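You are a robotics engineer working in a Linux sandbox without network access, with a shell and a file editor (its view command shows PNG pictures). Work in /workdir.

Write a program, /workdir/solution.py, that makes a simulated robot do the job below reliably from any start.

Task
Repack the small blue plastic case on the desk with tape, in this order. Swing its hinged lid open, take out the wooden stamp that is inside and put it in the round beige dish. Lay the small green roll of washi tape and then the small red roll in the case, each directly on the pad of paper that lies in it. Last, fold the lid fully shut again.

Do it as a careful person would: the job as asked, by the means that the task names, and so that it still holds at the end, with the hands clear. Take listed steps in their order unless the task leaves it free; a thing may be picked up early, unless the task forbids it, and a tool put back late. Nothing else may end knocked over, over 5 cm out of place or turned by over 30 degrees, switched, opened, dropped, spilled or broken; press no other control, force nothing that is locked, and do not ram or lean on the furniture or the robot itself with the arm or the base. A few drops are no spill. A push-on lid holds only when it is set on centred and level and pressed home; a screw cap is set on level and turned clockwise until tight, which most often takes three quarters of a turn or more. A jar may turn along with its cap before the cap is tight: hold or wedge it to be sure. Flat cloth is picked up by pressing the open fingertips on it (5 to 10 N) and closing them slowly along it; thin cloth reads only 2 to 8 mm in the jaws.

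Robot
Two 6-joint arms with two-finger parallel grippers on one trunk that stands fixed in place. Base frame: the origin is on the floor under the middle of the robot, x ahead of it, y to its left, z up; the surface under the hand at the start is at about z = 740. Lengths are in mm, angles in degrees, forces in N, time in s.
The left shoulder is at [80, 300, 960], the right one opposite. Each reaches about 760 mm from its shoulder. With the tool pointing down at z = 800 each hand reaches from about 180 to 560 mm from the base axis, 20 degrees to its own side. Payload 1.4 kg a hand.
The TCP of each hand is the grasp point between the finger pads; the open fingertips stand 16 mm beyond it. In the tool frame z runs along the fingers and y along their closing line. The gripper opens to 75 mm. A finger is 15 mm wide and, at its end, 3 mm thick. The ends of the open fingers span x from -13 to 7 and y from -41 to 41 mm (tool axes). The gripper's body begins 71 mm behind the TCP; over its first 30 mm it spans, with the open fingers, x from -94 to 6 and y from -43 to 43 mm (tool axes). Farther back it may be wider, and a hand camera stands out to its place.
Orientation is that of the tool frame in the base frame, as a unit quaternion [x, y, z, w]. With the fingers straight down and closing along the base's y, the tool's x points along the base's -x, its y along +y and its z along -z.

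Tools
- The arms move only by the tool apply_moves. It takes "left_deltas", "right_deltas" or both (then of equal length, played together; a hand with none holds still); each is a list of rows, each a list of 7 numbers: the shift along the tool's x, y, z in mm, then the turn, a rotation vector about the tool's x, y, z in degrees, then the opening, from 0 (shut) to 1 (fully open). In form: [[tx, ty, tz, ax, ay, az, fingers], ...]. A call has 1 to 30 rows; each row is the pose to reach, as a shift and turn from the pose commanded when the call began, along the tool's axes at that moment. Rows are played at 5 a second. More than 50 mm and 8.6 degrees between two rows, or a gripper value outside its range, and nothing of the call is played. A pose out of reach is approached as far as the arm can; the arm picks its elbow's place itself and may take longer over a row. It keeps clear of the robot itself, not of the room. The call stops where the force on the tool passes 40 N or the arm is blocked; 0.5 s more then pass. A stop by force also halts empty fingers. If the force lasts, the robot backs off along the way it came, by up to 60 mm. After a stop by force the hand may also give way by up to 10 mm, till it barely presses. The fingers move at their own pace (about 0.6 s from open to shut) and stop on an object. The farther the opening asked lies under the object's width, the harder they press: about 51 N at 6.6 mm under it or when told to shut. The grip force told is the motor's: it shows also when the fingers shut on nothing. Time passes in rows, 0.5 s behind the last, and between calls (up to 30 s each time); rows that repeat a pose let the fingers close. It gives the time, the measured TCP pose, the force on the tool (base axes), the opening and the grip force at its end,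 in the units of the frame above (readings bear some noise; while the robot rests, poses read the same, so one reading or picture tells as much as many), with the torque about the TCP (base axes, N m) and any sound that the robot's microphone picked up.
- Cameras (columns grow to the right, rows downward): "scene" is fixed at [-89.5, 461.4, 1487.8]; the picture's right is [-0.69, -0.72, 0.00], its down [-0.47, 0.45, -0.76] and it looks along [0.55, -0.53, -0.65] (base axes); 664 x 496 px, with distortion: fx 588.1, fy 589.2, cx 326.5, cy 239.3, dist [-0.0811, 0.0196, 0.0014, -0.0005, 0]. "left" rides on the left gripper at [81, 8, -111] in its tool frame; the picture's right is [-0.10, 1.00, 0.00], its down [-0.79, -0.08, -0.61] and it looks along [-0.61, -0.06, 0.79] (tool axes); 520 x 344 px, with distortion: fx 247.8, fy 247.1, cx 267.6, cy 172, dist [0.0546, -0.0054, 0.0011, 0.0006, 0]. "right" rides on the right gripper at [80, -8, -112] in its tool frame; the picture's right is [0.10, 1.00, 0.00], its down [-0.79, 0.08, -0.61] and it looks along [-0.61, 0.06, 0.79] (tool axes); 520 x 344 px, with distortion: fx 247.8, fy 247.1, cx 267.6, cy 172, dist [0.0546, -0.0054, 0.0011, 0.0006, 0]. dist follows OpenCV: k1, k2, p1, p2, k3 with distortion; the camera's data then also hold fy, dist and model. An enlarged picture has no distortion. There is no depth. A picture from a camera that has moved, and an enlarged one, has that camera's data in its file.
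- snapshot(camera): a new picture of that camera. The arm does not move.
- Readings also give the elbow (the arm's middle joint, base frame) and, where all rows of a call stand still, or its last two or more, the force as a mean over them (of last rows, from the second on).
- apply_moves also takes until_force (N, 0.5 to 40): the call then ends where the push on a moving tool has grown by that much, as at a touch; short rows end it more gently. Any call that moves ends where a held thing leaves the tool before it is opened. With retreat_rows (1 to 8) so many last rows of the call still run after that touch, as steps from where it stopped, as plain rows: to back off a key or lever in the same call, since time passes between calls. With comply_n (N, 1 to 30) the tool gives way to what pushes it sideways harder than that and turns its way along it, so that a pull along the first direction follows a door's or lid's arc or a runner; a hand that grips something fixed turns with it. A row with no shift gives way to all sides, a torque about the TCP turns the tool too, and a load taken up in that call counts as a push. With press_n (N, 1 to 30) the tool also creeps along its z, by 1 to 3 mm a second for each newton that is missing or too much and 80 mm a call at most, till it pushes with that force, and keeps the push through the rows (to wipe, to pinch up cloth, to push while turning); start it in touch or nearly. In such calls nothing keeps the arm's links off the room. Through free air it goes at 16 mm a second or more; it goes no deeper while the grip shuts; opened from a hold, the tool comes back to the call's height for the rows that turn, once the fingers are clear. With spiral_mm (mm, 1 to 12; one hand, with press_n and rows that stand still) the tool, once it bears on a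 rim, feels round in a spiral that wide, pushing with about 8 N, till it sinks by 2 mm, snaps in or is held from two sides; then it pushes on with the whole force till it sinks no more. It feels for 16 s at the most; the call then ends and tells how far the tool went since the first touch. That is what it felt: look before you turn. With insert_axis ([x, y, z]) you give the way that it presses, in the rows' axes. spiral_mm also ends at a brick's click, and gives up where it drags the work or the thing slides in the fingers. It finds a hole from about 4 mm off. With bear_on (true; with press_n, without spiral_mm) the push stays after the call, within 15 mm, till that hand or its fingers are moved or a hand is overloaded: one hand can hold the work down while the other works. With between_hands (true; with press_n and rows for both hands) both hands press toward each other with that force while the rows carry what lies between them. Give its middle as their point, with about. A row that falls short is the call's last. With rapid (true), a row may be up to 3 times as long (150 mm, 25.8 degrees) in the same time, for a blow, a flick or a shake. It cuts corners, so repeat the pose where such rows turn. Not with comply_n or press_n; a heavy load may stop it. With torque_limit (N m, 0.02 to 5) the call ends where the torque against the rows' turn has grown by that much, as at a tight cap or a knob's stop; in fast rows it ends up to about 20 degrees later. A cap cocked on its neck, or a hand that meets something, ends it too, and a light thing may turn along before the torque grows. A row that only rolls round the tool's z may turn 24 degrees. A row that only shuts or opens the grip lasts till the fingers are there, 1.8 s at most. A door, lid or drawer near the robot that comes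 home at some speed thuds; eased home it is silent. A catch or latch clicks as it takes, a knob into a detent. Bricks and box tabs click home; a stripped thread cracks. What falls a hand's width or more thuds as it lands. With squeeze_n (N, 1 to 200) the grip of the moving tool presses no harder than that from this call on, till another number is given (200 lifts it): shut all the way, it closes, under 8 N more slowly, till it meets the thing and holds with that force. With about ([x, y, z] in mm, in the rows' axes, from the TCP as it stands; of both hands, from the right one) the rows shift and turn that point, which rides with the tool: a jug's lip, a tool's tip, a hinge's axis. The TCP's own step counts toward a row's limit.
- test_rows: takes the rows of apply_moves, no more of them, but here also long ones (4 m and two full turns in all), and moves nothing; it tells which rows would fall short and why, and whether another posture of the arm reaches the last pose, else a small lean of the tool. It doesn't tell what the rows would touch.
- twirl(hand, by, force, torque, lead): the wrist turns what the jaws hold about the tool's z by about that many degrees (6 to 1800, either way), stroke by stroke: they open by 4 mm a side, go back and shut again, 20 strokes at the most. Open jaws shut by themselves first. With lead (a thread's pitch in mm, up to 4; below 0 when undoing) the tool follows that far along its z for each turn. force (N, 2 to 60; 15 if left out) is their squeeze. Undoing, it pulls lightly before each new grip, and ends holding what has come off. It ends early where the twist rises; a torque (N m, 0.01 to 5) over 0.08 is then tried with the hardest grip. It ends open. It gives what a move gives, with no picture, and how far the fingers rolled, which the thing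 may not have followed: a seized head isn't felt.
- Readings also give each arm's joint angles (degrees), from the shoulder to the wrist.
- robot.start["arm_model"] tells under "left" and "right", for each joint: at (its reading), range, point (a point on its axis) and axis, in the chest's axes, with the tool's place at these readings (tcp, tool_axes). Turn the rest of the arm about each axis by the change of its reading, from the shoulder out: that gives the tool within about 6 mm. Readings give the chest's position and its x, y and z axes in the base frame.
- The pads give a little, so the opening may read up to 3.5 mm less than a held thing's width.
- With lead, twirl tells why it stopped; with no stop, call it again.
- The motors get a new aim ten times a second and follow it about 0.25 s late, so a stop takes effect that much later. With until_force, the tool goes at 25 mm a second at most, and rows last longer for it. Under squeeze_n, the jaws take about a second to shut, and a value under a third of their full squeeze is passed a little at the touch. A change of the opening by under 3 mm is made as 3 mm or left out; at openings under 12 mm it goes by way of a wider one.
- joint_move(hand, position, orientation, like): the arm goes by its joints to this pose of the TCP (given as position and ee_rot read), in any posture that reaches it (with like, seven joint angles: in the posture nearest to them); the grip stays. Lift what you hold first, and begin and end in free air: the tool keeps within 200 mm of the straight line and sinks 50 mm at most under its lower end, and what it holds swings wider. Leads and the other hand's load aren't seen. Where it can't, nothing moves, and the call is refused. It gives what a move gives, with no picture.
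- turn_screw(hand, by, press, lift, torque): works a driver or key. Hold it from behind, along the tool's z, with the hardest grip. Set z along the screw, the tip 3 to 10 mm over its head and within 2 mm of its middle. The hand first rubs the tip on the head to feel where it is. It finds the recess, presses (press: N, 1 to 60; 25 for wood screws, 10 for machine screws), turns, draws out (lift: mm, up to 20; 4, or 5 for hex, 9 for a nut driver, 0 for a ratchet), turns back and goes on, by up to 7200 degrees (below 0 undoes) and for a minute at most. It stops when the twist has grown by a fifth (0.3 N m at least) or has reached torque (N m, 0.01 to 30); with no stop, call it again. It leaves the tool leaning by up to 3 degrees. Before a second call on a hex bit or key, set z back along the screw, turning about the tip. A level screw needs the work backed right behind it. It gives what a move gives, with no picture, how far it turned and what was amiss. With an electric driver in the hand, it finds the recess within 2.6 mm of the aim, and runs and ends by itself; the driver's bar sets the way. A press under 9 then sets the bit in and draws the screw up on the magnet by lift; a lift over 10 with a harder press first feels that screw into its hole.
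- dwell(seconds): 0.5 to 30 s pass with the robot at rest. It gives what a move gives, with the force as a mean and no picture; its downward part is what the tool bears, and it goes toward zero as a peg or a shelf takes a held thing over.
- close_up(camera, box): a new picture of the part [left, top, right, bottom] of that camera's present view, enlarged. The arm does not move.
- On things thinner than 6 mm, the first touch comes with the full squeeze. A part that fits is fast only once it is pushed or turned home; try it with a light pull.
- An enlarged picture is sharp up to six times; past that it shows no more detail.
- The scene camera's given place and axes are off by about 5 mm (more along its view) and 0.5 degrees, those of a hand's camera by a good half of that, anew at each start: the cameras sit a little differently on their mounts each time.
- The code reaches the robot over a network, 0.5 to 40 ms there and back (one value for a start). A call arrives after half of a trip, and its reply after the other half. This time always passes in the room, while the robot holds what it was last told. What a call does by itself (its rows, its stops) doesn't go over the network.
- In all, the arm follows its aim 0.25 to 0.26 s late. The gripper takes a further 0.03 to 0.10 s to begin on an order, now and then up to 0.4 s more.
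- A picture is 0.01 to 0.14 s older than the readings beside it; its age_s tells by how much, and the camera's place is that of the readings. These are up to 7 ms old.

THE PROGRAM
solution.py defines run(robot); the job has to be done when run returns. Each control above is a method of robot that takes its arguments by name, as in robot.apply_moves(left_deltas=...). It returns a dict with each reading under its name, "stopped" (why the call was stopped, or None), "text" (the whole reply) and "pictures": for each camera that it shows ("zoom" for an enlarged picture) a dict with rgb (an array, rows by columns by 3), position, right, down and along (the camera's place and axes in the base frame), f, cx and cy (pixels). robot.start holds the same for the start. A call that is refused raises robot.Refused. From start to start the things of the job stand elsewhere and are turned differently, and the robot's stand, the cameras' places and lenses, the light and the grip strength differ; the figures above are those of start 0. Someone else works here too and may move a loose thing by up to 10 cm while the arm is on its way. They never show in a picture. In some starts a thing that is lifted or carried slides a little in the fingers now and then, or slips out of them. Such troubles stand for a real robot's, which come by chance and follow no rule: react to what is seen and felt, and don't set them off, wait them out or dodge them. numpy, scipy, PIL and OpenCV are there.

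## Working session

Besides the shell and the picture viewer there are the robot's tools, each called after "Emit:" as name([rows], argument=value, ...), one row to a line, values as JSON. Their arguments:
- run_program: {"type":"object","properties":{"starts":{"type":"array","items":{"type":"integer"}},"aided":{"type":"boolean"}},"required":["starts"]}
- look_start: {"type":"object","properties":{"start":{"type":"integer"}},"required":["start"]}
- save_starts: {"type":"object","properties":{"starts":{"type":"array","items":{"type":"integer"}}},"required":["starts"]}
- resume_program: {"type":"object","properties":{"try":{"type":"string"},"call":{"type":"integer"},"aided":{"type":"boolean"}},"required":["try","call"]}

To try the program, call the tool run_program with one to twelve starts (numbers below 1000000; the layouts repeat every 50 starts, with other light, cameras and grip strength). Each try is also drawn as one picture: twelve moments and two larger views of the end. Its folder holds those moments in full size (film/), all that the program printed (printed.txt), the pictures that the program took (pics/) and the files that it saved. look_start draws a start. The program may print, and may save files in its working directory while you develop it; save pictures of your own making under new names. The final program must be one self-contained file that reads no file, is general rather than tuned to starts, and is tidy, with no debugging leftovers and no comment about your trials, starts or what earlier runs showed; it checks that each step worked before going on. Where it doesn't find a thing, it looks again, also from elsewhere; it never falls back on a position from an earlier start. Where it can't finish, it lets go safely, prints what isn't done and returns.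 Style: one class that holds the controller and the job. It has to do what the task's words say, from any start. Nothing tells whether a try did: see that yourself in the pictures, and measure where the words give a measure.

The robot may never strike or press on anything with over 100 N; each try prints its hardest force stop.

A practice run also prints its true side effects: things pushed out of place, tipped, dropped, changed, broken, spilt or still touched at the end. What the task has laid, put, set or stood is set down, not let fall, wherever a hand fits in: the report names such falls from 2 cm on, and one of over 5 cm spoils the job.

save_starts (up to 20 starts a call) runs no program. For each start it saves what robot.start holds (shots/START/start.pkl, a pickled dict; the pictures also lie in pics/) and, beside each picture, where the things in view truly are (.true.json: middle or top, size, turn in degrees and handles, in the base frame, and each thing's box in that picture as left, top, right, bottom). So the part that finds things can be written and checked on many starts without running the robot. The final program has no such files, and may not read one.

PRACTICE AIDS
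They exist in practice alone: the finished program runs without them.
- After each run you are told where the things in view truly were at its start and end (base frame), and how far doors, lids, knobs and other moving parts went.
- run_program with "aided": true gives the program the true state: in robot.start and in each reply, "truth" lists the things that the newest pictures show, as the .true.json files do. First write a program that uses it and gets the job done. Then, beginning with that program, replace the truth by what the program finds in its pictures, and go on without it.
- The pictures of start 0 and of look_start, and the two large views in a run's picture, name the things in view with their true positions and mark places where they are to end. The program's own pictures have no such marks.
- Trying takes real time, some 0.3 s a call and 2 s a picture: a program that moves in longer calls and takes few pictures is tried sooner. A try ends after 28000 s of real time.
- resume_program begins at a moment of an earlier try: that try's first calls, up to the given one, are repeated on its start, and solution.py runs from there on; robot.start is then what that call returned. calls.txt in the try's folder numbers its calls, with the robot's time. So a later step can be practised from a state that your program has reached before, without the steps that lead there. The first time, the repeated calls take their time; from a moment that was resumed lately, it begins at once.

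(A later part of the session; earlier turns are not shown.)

```bash
cd /workdir; wc -l src/*.py; cat tools/mk.sh; cat src/core.py
```

```text
  684 src/core.py
  446 src/core_old.py
   83 src/dev.py
  429 src/job.py
   46 src/s1.py
   93 src/s2.py
 1781 total
#!/bin/bash
cd /workdir; cat src/core.py src/job.py src/dev.py > solution.py; python -c "import solution"
from collections import namedtuple

import cv2
import numpy as np
from scipy.ndimage import gaussian_filter, map_coordinates
from scipy.spatial.transform import Rotation

HANDS = ("left", "right")
SIDE = {"left": 1, "right": -1}
DESK = 740.0
PAD = 16.0

JOINTS = [0, 1, 3, 4, 5, 6]
STIFFNESS = np.array([80.0, 80.0, 80.0, 10.0, 10.0, 10.0])
DEAD_BAND = np.array([0.2, 0.7, 0.48, 0.33, 0.35, 0.3])
LINK_FLEX = 0.12
TIP = np.array([0.0, 0.0, 16.0])
TCP = np.zeros(3)

STAND = 175.0
CLUTTER = [((152, -999, 180), (999, 999, 999)), ((150, -5, -99), (999, 999, 999)), ((150, -999, -99), (999, -365, 999)),
           ((-999, -999, -99), (999, -470, 999)), ((-12, 303, -99), (999, 999, 155))]
GIRTH = {"stamp": 35, "green": 46, "red": 46}
SQUEEZE, PRESS_REACH = 8.0, 90.0
AJAR, UPRIGHT, WIDE, FALLEN = 2.6, 90.0, 104.0, 135.0
BERTHS = {"green": (-14, 25, PAD), "red": (25, -20, PAD)}
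REACH_IN = 42.0

HEEL = np.array([70.0, 0.0, 0.0])
HINGE = np.array([72.0, 0.0, 57.0])


def turn(x=0.0, y=0.0, z=0.0):
    """Rotation matrix of a rotation vector in degrees."""
    return cv2.Rodrigues(np.radians([x, y, z], dtype=float))[0]


def turn_between(start, end):
    return Rotation.from_matrix(end @ start.T).as_rotvec(degrees=True)


def facing(yaw, pitch):
    """Tool axes with the fingers down, swung by pitch toward the heading yaw."""
    return turn(z=yaw) @ turn(y=-pitch) @ np.diag([-1.0, 1.0, -1.0])


def block(xs, ys, zs):
    return np.array([[x, y, z] for x in xs for y in ys for z in zs], float)


def prism(a, b, radius, zs, steps=5):
    """Corners of an upright prism over a rounded rectangle of half sides a and b."""
    ring = [(sx * (a - radius + radius * np.cos(t)), sy * (b - radius + radius * np.sin(t)))
            for sx in (1, -1) for sy in (1, -1) for t in np.linspace(0, np.pi / 2, steps)]
    return np.array([[x, y, z] for x, y in ring for z in zs])


BODY = prism(69.8, 79.7, 11.5, (0, 56))
FACES = [sign * (BODY - BODY.mean(0))[:, axis] > np.ptp(BODY[:, axis]) / 2 - 12 for axis in range(3) for sign in (1, -1)]
LID = block((-69.5, 69.5), (-79.5, 79.5), (56, 59))
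TAB = block((-78, -69.5), (-20, 20), (56, 59.5))
LABEL = block((-70.1,), (-45.8, 45.8), (15.4, 36.5))
MOUTH = block((-68, 68), (-78, 78), (56,))
ROLL = prism(24, 24, 24, (0, 15), 9)
CORE = prism(17, 17, 17, (15,), 9)
ROLLS = ("green", "red")
SHAPES = {"green": ROLL, "red": ROLL, "stamp": block((-25, 25), (-18, 18), (0, 30)),
          "dish": np.vstack([prism(38, 38, 38, (0,), 9), prism(48, 48, 48, (36,), 9)])}
HUES = {"case": (208, 22, 0.28, 1.0), "green": (122, 35, 0.22, 1.0), "red": (358, 14, 0.45, 1.0),
        "dish": (26, 13, 0.16, 0.65), "stamp": (35, 13, 0.2, 0.8)}


def hand_outline(width, roll):
    """Points over the hull of a hand and of its wrist, which doesn't roll with it, in the tool frame."""
    parts = [block((-94, 6), (-43, 43), (-71, -101)),
             block((-97, 35), (-32, 32), (-134, -200)) @ turn(z=-roll).T + [-43.5, 0, 0],
             np.array([[x, y, z] for x, z in ((98, -98), (64, -124), (114, -119), (80, -145)) for y in (-30, 30)])]
    for side in (1, -1):
        parts.append(np.array([[-5, 3, 16], [6, 3, 16], [0, 32, -58], [-86, 32, -58]]) * [1, side, 1]
                     + [0, side * width / 2, 0])
    return np.vstack([(part + (part[:, None] - part) * share).reshape(-1, 3)
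                      for part in parts for share in (0.125, 0.25, 0.375, 0.5)])


# A pose for a point of the tool, with the jaws' opening (mm) and the force to exert there.
Aim = namedtuple("Aim", "at axes width point force", defaults=(None, TIP, np.zeros(3)))


class Repacker:
    def __init__(self, robot):
        self.robot = robot
        self.now = start = robot.start
        self.chest = np.array(start["chest position"], float), np.array(start["chest axes"], float).T
        self.joints, self.sent, self.width, self.mount, self.seen_at = {}, {}, {}, {}, {}
        self.bias = {h: np.zeros(6) for h in HANDS}
        self.way = {h: np.zeros(6) for h in HANDS}
        self.goal, self.load, self.rough_mount = {}, {}, {}
        self.take_reading(start)
        self.slots, spreads = {}, []
        for name, spread in (("left", [2.0] * 6 + [0.5] * 3 + [0.4] * 3), ("right", [2.0] * 6 + [0.5] * 3 + [0.4] * 3),
                             ("scene", [5] * 3 + [0.5] * 3), ("case", [0] * 6), ("dish", [0] * 4), ("green", [0] * 4),
                             ("red", [0] * 4), ("stamp", [0] * 4)):
            self.slots[name] = np.arange(len(spreads), len(spreads) + len(spread))
            spreads += spread
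        self.state = np.zeros(len(spreads))
        self.cover = np.diag(np.square(spreads) + 1e-4)
        self.known, self.handled = set(), set()
        self.anchor = self.home = self.held = self.picture = None
        for hand in HANDS:
            self.resync(hand)
            self.width[hand] = min(75.0, start[hand + "_width"])
            self.find_mount(hand)

    # ------------------------------------------------------------------ arms

    def chain(self, hand, angles):
        """TCP position, axes and Jacobian (m and rad) at these joint angles."""
        model = self.robot.start["arm_model"][hand]
        shift, spin = self.chest
        points, axes = [], []
        for joint, angle in zip(JOINTS, angles):
            axis, point = np.array(model["axis"][joint]), np.array(model["point"][joint])
            axis = axis / np.linalg.norm(axis)
            points.append(spin @ point + shift)
            axes.append(spin @ axis)
            step = turn(*axis * (angle - model["at"][joint]))
            shift, spin = spin @ (point - step @ point) + shift, spin @ step
        tcp, axes = spin @ np.array(model["tcp"]) + shift, np.array(axes)
        u, _, v = np.linalg.svd(np.array(model["tool_axes"]).T)
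        return tcp, spin @ u @ v, np.vstack([np.cross(axes, tcp - np.array(points)).T / 1000, axes.T])

    def solve(self, hand, tcp, axes, angles):
        """Joint angles for a pose, starting from nearby ones."""
        for _ in range(25):
            at, spin, jacobian = self.chain(hand, angles)
            miss = np.r_[(tcp - at) / 1000, np.radians(turn_between(spin, axes))]
            if np.abs(miss).max() < 2e-5:
                break
            step = np.degrees(np.linalg.solve(jacobian.T @ jacobian + 1e-5 * np.eye(6), jacobian.T @ miss))
            angles = angles + step / max(1.0, np.abs(step).max() / 20)
        return angles

    def take_reading(self, reply):
        self.now = reply
        for hand in HANDS:
            axes = Rotation.from_quat(reply[hand + "_ee_rot"]).as_matrix()
            rough = np.array(reply[hand + "_joint angles"])[JOINTS]
            self.joints[hand] = self.solve(hand, np.array(reply[hand + "_position"]), axes, rough)

    def resync(self, hand):
        """After a stop the robot aims at where the arm stands."""
        self.sent[hand] = self.joints[hand].copy()
        self.bias[hand], self.way[hand] = np.zeros(6), np.zeros(6)
        self.goal[hand], self.load[hand] = None, np.zeros(6)

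    def true_joints(self, hand, state=None):
        state = self.state if state is None else state
        return self.joints[hand] + state[self.slots[hand][:6]] - LINK_FLEX * (self.sent[hand] - self.joints[hand])

    def where(self, hand, point=TIP):
        """Where a point of the tool truly is, and the tool's axes."""
        tcp, axes, _ = self.chain(hand, self.true_joints(hand))
        return tcp + axes @ point, axes

    def command(self, hand, angles, load):
        """Joint command that holds the arm at these true angles under a load (N and N m at the TCP)."""
        bend = np.degrees(self.chain(hand, angles)[2].T @ load / STIFFNESS)
        lead = self.bias[hand] + DEAD_BAND * self.way[hand]
        return angles - self.state[self.slots[hand][:6]] + (1 + LINK_FLEX) * bend + lead

    def move(self, step=35.0, swing=6.0, rest=1, **paths):
        """Lead the named hands together through their lists of aims. False if the move was cut short."""
        paths = {h: p if isinstance(p, list) else [p] for h, p in paths.items()}
        angles = {h: self.true_joints(h) if self.goal[h] is None else self.goal[h] for h in paths}
        rows = []
        for aims in zip(*paths.values()):
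            legs, count = {}, 1
            for hand, aim in zip(paths, aims):
                tcp, axes, _ = self.chain(hand, angles[hand])
                begin, twist = tcp + axes @ aim.point, turn_between(axes, aim.axes)
                load = np.r_[aim.force, np.cross(aim.axes @ aim.point / 1000, aim.force)]
                legs[hand] = aim, begin, axes, twist, self.load[hand], load
                effort = 6 * np.linalg.norm(load[:3] - self.load[hand][:3])
                count = max(count, int(np.ceil((np.linalg.norm(aim.at - begin) + effort) / step)),
                            int(np.ceil(np.linalg.norm(twist) / swing)))
            for part in np.arange(1, count + 1) / count:
                row = {}
                for hand, (aim, begin, axes, twist, old, new) in legs.items():
                    spin = turn(*twist * part) @ axes
                    reached = self.solve(hand, begin + (aim.at - begin) * part - spin @ aim.point, spin, angles[hand])
                    self.way[hand] = np.clip(self.way[hand] + (reached - angles[hand]) / 0.3, -1, 1)
                    self.bias[hand] *= np.exp(-np.abs(reached - angles[hand]) / 3)
                    angles[hand], self.load[hand] = reached, old + (new - old) * part
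                    if aim.width is not None:
                        self.width[hand] = aim.width
                    row[hand] = self.command(hand, reached, self.load[hand]), self.width[hand]
                rows.append(row)
        self.goal.update(angles)
        return self.play(rows + rows[-1:] * rest)

    def play(self, rows, **options):
        """Send rows of joint commands and openings, split so that they keep the robot's limits."""
        hands = list(rows[0])
        poses, before = [], {h: self.sent[h] for h in hands}
        for row in rows:
            count = 1
            for hand in hands:
                a, b = self.chain(hand, before[hand]), self.chain(hand, row[hand][0])
                count = max(count, int(np.ceil(np.linalg.norm(b[0] - a[0]) / 45)),
                            int(np.ceil(np.linalg.norm(turn_between(a[1], b[1])) / 7.5)))
            for part in np.arange(1, count + 1) / count:
                poses.append({h: (before[h] + (row[h][0] - before[h]) * part, row[h][1]) for h in hands})
            before = {h: row[h][0] for h in hands}
        for first in range(0, len(poses), 30):
            batch, deltas = poses[first:first + 30], {}
            for hand in hands:
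                origin, axes, _ = self.chain(hand, self.sent[hand])
                deltas[hand + "_deltas"] = lines = []
                for pose in batch:
                    tcp, spin, _ = self.chain(hand, pose[hand][0])
                    line = np.r_[axes.T @ (tcp - origin), axes.T @ turn_between(axes, spin), pose[hand][1] / 75]
                    lines.append(line.tolist())
            try:
                self.take_reading(self.robot.apply_moves(**deltas, **options))
            except self.robot.Refused as refusal:
                self.goal.update(dict.fromkeys(hands))
                raise RuntimeError(refusal) from refusal
            self.sent.update({h: batch[-1][h][0] for h in hands})
            if self.now["stopped"] or "out of reach" in self.now["text"]:
                for hand in HANDS if self.now["stopped"] else hands:
                    self.resync(hand)
                return False
        return True

    def settle(self, *hands, within=1.8, tries=3):
        """In free air, work off what joint friction and sag leave of the way to the last aim."""
        for _ in range(tries):
            row = {}
            for hand in hands:
                if self.goal[hand] is None:
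                    continue
                tcp, axes, _ = self.chain(hand, self.goal[hand])
                if np.linalg.norm(tcp + axes @ TIP - self.where(hand)[0]) < within:
                    continue
                miss = self.goal[hand] - self.true_joints(hand)
                way = np.where(np.abs(miss) > 0.08, np.sign(miss), self.way[hand])
                self.bias[hand] += np.where(way * self.way[hand] > 0.5, 0.7, 0.1) * miss
                self.way[hand] = way
                row[hand] = self.command(hand, self.goal[hand], self.load[hand]), self.width[hand]
            if not row:
                break
            self.play([row, row])

    def grip(self, hand, width, rows=1, **options):
        self.width[hand] = width
        return self.play([{hand: (self.sent[hand], width)}] * rows, **options)

    def go(self, **how):
        """A move that has to arrive."""
        if not self.move(**how):
            raise RuntimeError(self.now["stopped"] or "a pose was out of reach")

    def posture(self, hand, aim):
        """Joint angles at an aim and the degrees by which they keep within their ranges, below zero if out of reach."""
        model, tcp = self.robot.start["arm_model"][hand], aim.at - aim.axes @ aim.point
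        angles = self.solve(hand, tcp, aim.axes, np.array(model["at"])[JOINTS])
        at, axes, _ = self.chain(hand, angles)
        if np.linalg.norm(at - tcp) + np.linalg.norm(turn_between(axes, aim.axes)) > 1:
            return angles, -99.0
        low, high = np.array(model["range"])[JOINTS].T
        return angles, min((angles - low - [0, 0, 20, 0, 0, 0]).min(), (high - angles).min())

    # ---------------------------------------------------------------- vision

    @staticmethod
    def project(camera, points):
        lens, origin, axes = camera
        local = (points - origin) @ axes
        x, y = local[:, :2].T / np.maximum(local[:, 2], 5)
        k1, k2, p1, p2 = lens.get("dist", np.zeros(5))[:4]
        r = np.minimum(x * x + y * y, 3)
        gain = 1 + k1 * r + k2 * r * r
        return np.c_[lens["f"] * (x * gain + 2 * p1 * x * y + p2 * (r + 2 * x * x)) + lens["cx"],
                     lens.get("fy", lens["f"]) * (y * gain + p1 * (r + 2 * y * y) + 2 * p2 * x * y) + lens["cy"]]

    @staticmethod
    def nominal(picture):
        axes = Rotation.from_matrix(np.array([picture["right"], picture["down"], picture["along"]]).T).as_matrix()
        return np.array(picture["position"], float), axes

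    def camera(self, name, picture, state):
        """Lens, position and axes of a camera, with the errors that the state holds."""
        errors = state[self.slots[name]]
        if name == "scene":
            origin, axes = self.nominal(picture)
            return picture, origin + errors[:3], turn(*errors[3:]) @ axes
        tcp, spin, _ = self.chain(name, self.true_joints(name, state))
< truncated lines 308-440 >
...     spots = flat(mix @ solid)
        for cover, margin in covers:
            hull = cv2.convexHull(flat(cover))
            for i in np.flatnonzero(free):
                free[i] = cv2.pointPolygonTest(hull, spots[i].tolist(), True) < margin
        return mix[free], pixels[free], normals[free]

    @staticmethod
    def glare(camera, body):
        """The faces of the case's body that are seen at so flat an angle that they may mirror the desk."""
        for face in FACES:
            normal, ray = body[face].mean(0) - body.mean(0), camera[1] - body[face].mean(0)
            if 0 < normal @ ray < 0.36 * np.linalg.norm(normal) * np.linalg.norm(ray):
                yield face

    def match(self, name, picture, maps, thing, state, reach):
        """Pair outline points of a thing with edges in the picture."""
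        camera, solids = self.camera(name, picture, state), self.solids(thing, state)
        jobs, pairs = [(0, slice(None), [], 1)], []
        if thing == "case":
            lid, body, tab, label = solids
            jobs = [(0, slice(None), [(body, 1), (tab, -1)], 1), (1, slice(None), [(lid, -1.5), (tab, -1)], 1)]
            jobs += [(1, face, [], -1) for face in self.glare(camera, body)]
            front = np.cross(label[1] - label[0], label[2] - label[0])
            if reach <= 6 and front @ (camera[1] - label[0]) > 30 * np.linalg.norm(front):
                jobs.append((3, slice(None), [], -1))
        for part, corners, covers, sign in jobs:
            mix, pixels, normals = self.silhouette(camera, solids[part][corners], covers)
            if len(mix):
                found, good = self.find_edges(sign * maps[thing], pixels, normals, reach, 0.06)
                beyond = {key: map_coordinates(maps[key], (found + 3 * normals).T[::-1], order=1, mode="nearest")
                          for key in ("hand", "light", "case")}
                good &= beyond["hand"] < 0.3 if thing == "stamp" else beyond["light"] > 0.45
                if thing not in ("case", "stamp"):
                    good &= beyond["case"] < 0.15
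                pairs.append((part, mix[good] @ np.eye(len(solids[part]))[corners], found[good], normals[good]))
        return pairs

    def track(self, name, picture, maps, thing, guess):
        """Fit a thing's outline to a picture, and with it the camera's and the arm's errors.

        Gives the fit's merit, the number of outline points that lie on an edge, the new state and its covariance.
        """
        state = self.state.copy()
        state[self.slots[thing]] = guess
        used = np.r_[self.slots[name], self.slots[thing]]
        information = np.linalg.inv(self.cover[np.ix_(used, used)])

        def residual(values):
            trial = state.copy()
            trial[used] = values
            camera, solids = self.camera(name, picture, trial), self.solids(thing, trial)
            return np.concatenate([((self.project(camera, mix @ solids[part]) - found) * normals).sum(1)
                                   for part, mix, found, normals in pairs])
        for reach in (14, 10, 6, 4, 3, 2):
            pairs = self.match(name, picture, maps, thing, state, reach)
            if sum(len(pair[1]) for pair in pairs) < 8:
                return -np.inf, 0, self.state, self.cover
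            state[used], gained = self.regress(residual, state[used], self.state[used], information, reach / 4,
                                               1.5 + reach / 4, 5)
        hits, change = np.exp(-0.5 * residual(state[used]) ** 2).sum(), state[used] - self.state[used]
        gain = self.cover[:, used] @ information
        cover = self.cover - gain @ (self.cover[np.ix_(used, used)] - np.linalg.inv(information + gained)) @ gain.T
        return hits - 0.5 * change @ information @ change, hits, self.state + gain @ change, (cover + cover.T) / 2

    def snap(self, name):
        """A new picture. An arm's errors are the less certain the farther it has moved since its last one."""
        picture = self.robot.snapshot(camera=name)["pictures"][name]
        if name != "scene":
            origin, axes = self.nominal(picture)
            spin = axes @ self.mount[name][1].T
            self.joints[name] = self.solve(name, origin - spin @ self.rough_mount[name], spin, self.joints[name])
            travel = np.abs(self.joints[name] - self.seen_at.get(name, self.joints[name]))
            self.doubt(name, 0.08 + 0.008 * travel + 0.002 * travel.max())
            self.seen_at[name] = self.joints[name].copy()
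        return picture

    def view(self, name, picture):
        """A camera and the colour masks of its picture; the pad in the case may be coloured like a roll."""
        camera, masks = self.camera(name, picture, self.state), self.colours(picture)[1]
        if "case" in self.known:
            outside = np.ones(masks["bare"].shape, np.uint8)
            outline = self.project(camera, self.on_case(BODY)).clip(-2000, 2000).astype(np.int32)
            cv2.fillConvexPoly(outside, cv2.convexHull(outline), 0)
            masks["green"] &= outside > 0
        return camera, masks

    def agreement(self, name, view, state):
        """How well a thing's outline at this state covers its colour in a view: about 1 at best."""
        camera, masks = view
        height, width = masks[name].shape
        solids = self.solids(name, state)[:2]
        if ((np.vstack(solids).mean(0) - camera[1]) @ camera[2][:, 2]) < 30:
            return 0.0
        hulls = [cv2.convexHull(self.project(camera, solid).clip(-2000, 2000).astype(np.float32))[:, 0]
                 for solid in solids]
        area, corners = max(cv2.contourArea(hull) for hull in hulls) + 1, np.vstack(hulls)
        band = int(2 + 0.12 * np.sqrt(area))
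        low = np.maximum(corners.min(0) - band, 0).astype(int)
        high = np.minimum(corners.max(0) + band + 1, (width, height)).astype(int)
        if (high <= low).any():
            return 0.0
        zones, window = np.zeros((high - low)[::-1], np.uint8), np.s_[low[1]:high[1], low[0]:high[0]]
        hulls = [np.round((hull - low) * 8).astype(np.int32) for hull in hulls]
        cv2.polylines(zones, hulls, True, 1, 2 * band, shift=3)
        for hull in hulls:
            cv2.fillConvexPoly(zones, hull, 2, shift=3)
        pose = state[self.slots[name]]
        patches = [(CORE + pose[:3], 3)] if name in ROLLS else []
        if name == "case":
            patches = [(solids[1][face], 4) for face in self.glare(camera, solids[1])]
            patches += [(self.on_case(MOUTH, pose), 3)] if pose[5] > 45 else []
        for patch, zone in patches:
            patch = np.round((self.project(camera, patch).clip(-2000, 2000) - low) * 8).astype(np.int32)
            cv2.fillConvexPoly(zones, cv2.convexHull(patch), zone, shift=3)
        own, bare, blue, every = (np.bincount(zones[mask[window]], minlength=5)
                                  for mask in (masks[name], masks["bare"], masks["case"], np.ones((height, width), bool)))
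        seen = own[2] + own[4] + bare[2]
        cover = (own[2] + own[4] - own[1] - 0.5 * bare[2]) / (seen + 0.5 * max(area - seen - every[3], 0) + 1)
        return cover * min(1.0, 2.5 * (bare[1] + blue[1]) / (every[1] + 1)) if cover > 0 else cover

    def spots(self, name, view, level):
        """Where the larger patches of a thing's colour lie, were they at this height."""
        (lens, origin, axes), masks = view
        joined = cv2.morphologyEx(masks[name].astype(np.uint8), cv2.MORPH_CLOSE, np.ones((5, 5), np.uint8))
        _, _, stats, middles = cv2.connectedComponentsWithStats(joined)
        size, found = np.ptp(BODY if name == "case" else SHAPES[name], axis=0).prod() ** (2 / 3), []
        for area, (u, v) in zip(stats[1:, 4], middles[1:]):
            ray = axes @ [(u - lens["cx"]) / lens["f"], (v - lens["cy"]) / lens["f"], 1]
            depth = (level - origin[2]) / min(ray[2], -1e-3)
            spot = origin + ray * depth
            if 240 < spot[0] < 700 and abs(spot[1]) < 560 and 0.1 < area * (depth / lens["f"]) ** 2 / size < 6:
                found.append((area, spot))
        return [spot for _, spot in sorted(found, key=lambda pair: -pair[0])[:4]]

    def polish(self, name, views, pose, steps):
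        """Shift and turn a pose by ever smaller steps till it agrees best with the views."""
        state = self.state.copy()

        def worth(trial):
            state[self.slots[name]] = trial
            each = [self.agreement(name, view, state) for view in views]
            return sum(max(part, 0.2 * part) for part in each), max(each)
        best = worth(pose)
        for scale in (1, 0.5, 0.25, 0.12):
            for _ in range(6):
                moves = [sign * scale * row for row in np.diag(steps) if row.any() for sign in (1, -1)]
                gain, shift = max(((worth(pose + row), row) for row in moves), key=lambda pair: pair[0])
                if gain <= best:
                    break
                best, pose = gain, pose + shift
        return best, pose

    def search(self, name, views, postures):
        """The pose in which a thing agrees best with the views, and its agreement with the best of them."""
        guesses = [self.belief(name)] if name in self.known else []
        for posture in postures:
            state = self.state.copy()
            state[self.slots[name]] = posture
            middle = np.vstack(self.solids(name, state)[:2]).mean(0)
            for view in views:
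                for spot in self.spots(name, view, middle[2]):
                    guesses.append(posture + np.pad((spot - middle)[:2], (0, len(posture) - 2)))
        steps = {"case": [24, 24, 0, 12, 0, 0], "stamp": [10, 10, 0, 24]}.get(name, [12, 12, 0, 0])
        results = [self.polish(name, views, guess, steps) for guess in guesses]
        results = [(total - 0.05 * (index > 0), best, pose) for index, ((total, best), pose) in enumerate(results)
                   if name == "case" or abs(self.ground(name, pose) - pose[2]) < 8]
        return max(results, key=lambda result: result[0], default=(0, 0, None))[:0:-1]

    def ground(self, name, spot):
        """Height of what a thing rests on at this place."""
        if "case" in self.known and name != "dish":
            case = self.belief("case")
            if (np.abs((spot[:2] - case[:2]) @ turn(z=case[3])[:2, :2]) < [70, 80]).all():
                return DESK + PAD
        return DESK

    def postures(self, name):
        """The ways in which a thing may rest, as poses at the base's origin."""
        if name != "case":
            levels = (DESK, DESK + PAD) if name == "stamp" else (DESK,)
            return [np.array([0, 0, level, 0.0]) for level in levels]
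        yaw, _, lid = self.belief("case")[3:]
        return [np.array([0, 0, DESK, yaw, tilt, lid]) for tilt in ((0,) if lid > 45 else (0, 90))]

    def lid_is_up(self):
        return self.belief("case")[5] > 45

    def adopt(self, name, pose):
        spread = {"case": [25, 25, 0.3, 10, 1.5 if pose[-2] > 45 else 0, 4 if pose[-1] > 45 else 0],
                  "stamp": [25, 25, 1, 20]}.get(name, [25, 25, 0.3, 0])
        self.assume(name, pose, spread)

    def fits(self, camera, picture, name, pose):
        """Fits of a thing to a picture: from where it is believed to be, and afresh from about this pose."""
        maps, before = self.colours(picture)[0], (self.state.copy(), self.cover.copy(), set(self.known))
        if name in self.known:
            self.doubt(name, [1.0, 1.0, 0, 0.5])
            yield from [self.track(camera, picture, maps, name, guess) for guess in (self.belief(name), pose)]
        self.adopt(name, pose)
        for nudge in np.array([[0, 0], [12, 0], [-12, 0], [0, 12], [0, -12]])[:5 if name == "case" else 1]:
            merit, *rest = self.track(camera, picture, maps, name, pose + np.pad(nudge, (0, len(pose) - 2)))
            yield merit - 6 - 0.05 * abs(merit), *rest
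        self.state, self.cover, self.known = before

    def see(self, camera, name):
        """Measure a thing in a new picture, wherever it shows in it. False if it doesn't show well."""
        self.picture = picture = self.snap(camera)
        pose, score = self.search(name, [self.view(camera, picture)], self.postures(name))
        if score < 0.3 and name != "case" or pose is None:
            return False
        before, fits = (self.state.copy(), self.cover.copy()), list(self.fits(camera, picture, name, pose))
        if name == "case":
            lid = self.slots[name][5]
            pose[5] = self.state[lid] = (AJAR, 0, FALLEN, UPRIGHT)[np.digitize(pose[5], (AJAR / 2, 45, 115))]
            fits += [(merit - 3, *rest) for merit, *rest in self.fits(camera, picture, name, pose)]
        _, hits, self.state, self.cover = max(fits, key=lambda fit: fit[0])
        least = 60 if name == "case" else 12
        if hits >= least * (1 if self.agreement(name, self.view(camera, picture), self.state) > 0.4 else 2):
            self.known.add(name)
            return True
        self.state, self.cover = before
        return False

    def patch(self, camera, corners):
        """The pixels of the last picture that show a convex patch and aren't hidden by the hand."""
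        inside = np.zeros(self.picture["rgb"].shape[:2], np.uint8)
        outline = self.project(self.camera(camera, self.picture, self.state), corners).clip(-2000, 2000)
        cv2.fillConvexPoly(inside, cv2.convexHull(outline.astype(np.int32)), 1)
        return (inside > 0) & (self.colours(self.picture)[0]["hand"] == 0)

    def see_in_case(self, camera, name):
        """Find a roll on the pad in the last picture, by its coloured top round a pale core."""
        view, colour = self.camera(camera, self.picture, self.state), self.colours(self.picture)[0][name]
        spots = self.on_case(block(np.arange(-46, 47, 2), np.arange(-56, 57, 2), (PAD,)))
        ring = np.array([turn(z=angle)[:, 0] for angle in range(0, 360, 15)])
        far = ring[ring @ (spots.mean(0) - view[1]) > 0]

        def sample(points):
            pixels = self.project(view, (spots[:, None] + points).reshape(-1, 3))
            return map_coordinates(colour, pixels.T[::-1], order=1).reshape(len(spots), -1)
        top, core = sample(20.5 * ring + [0, 0, 15]), sample(np.vstack([15.7 * ring + [0, 0, 15], 15 * far + [0, 0, 12]]))
        contrast = np.percentile(top, 20, axis=1) - np.percentile(np.abs(core), 80, axis=1)
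        self.contrast = contrast
        if contrast.max() > 0.05:
            self.assume(name, [*spots[np.argmax(contrast)], 0], [2, 2, 0, 0])
        return contrast.max() > 0.05

    def spy(self, name):
        """Find a thing roughly with all the cameras as they stand."""
        views = [self.view(camera, self.snap(camera)) for camera in ("scene", *HANDS)]
        pose, score = self.search(name, views, self.postures(name))
        if score > 0.35:
            self.adopt(name, pose)
        return score > 0.35
```

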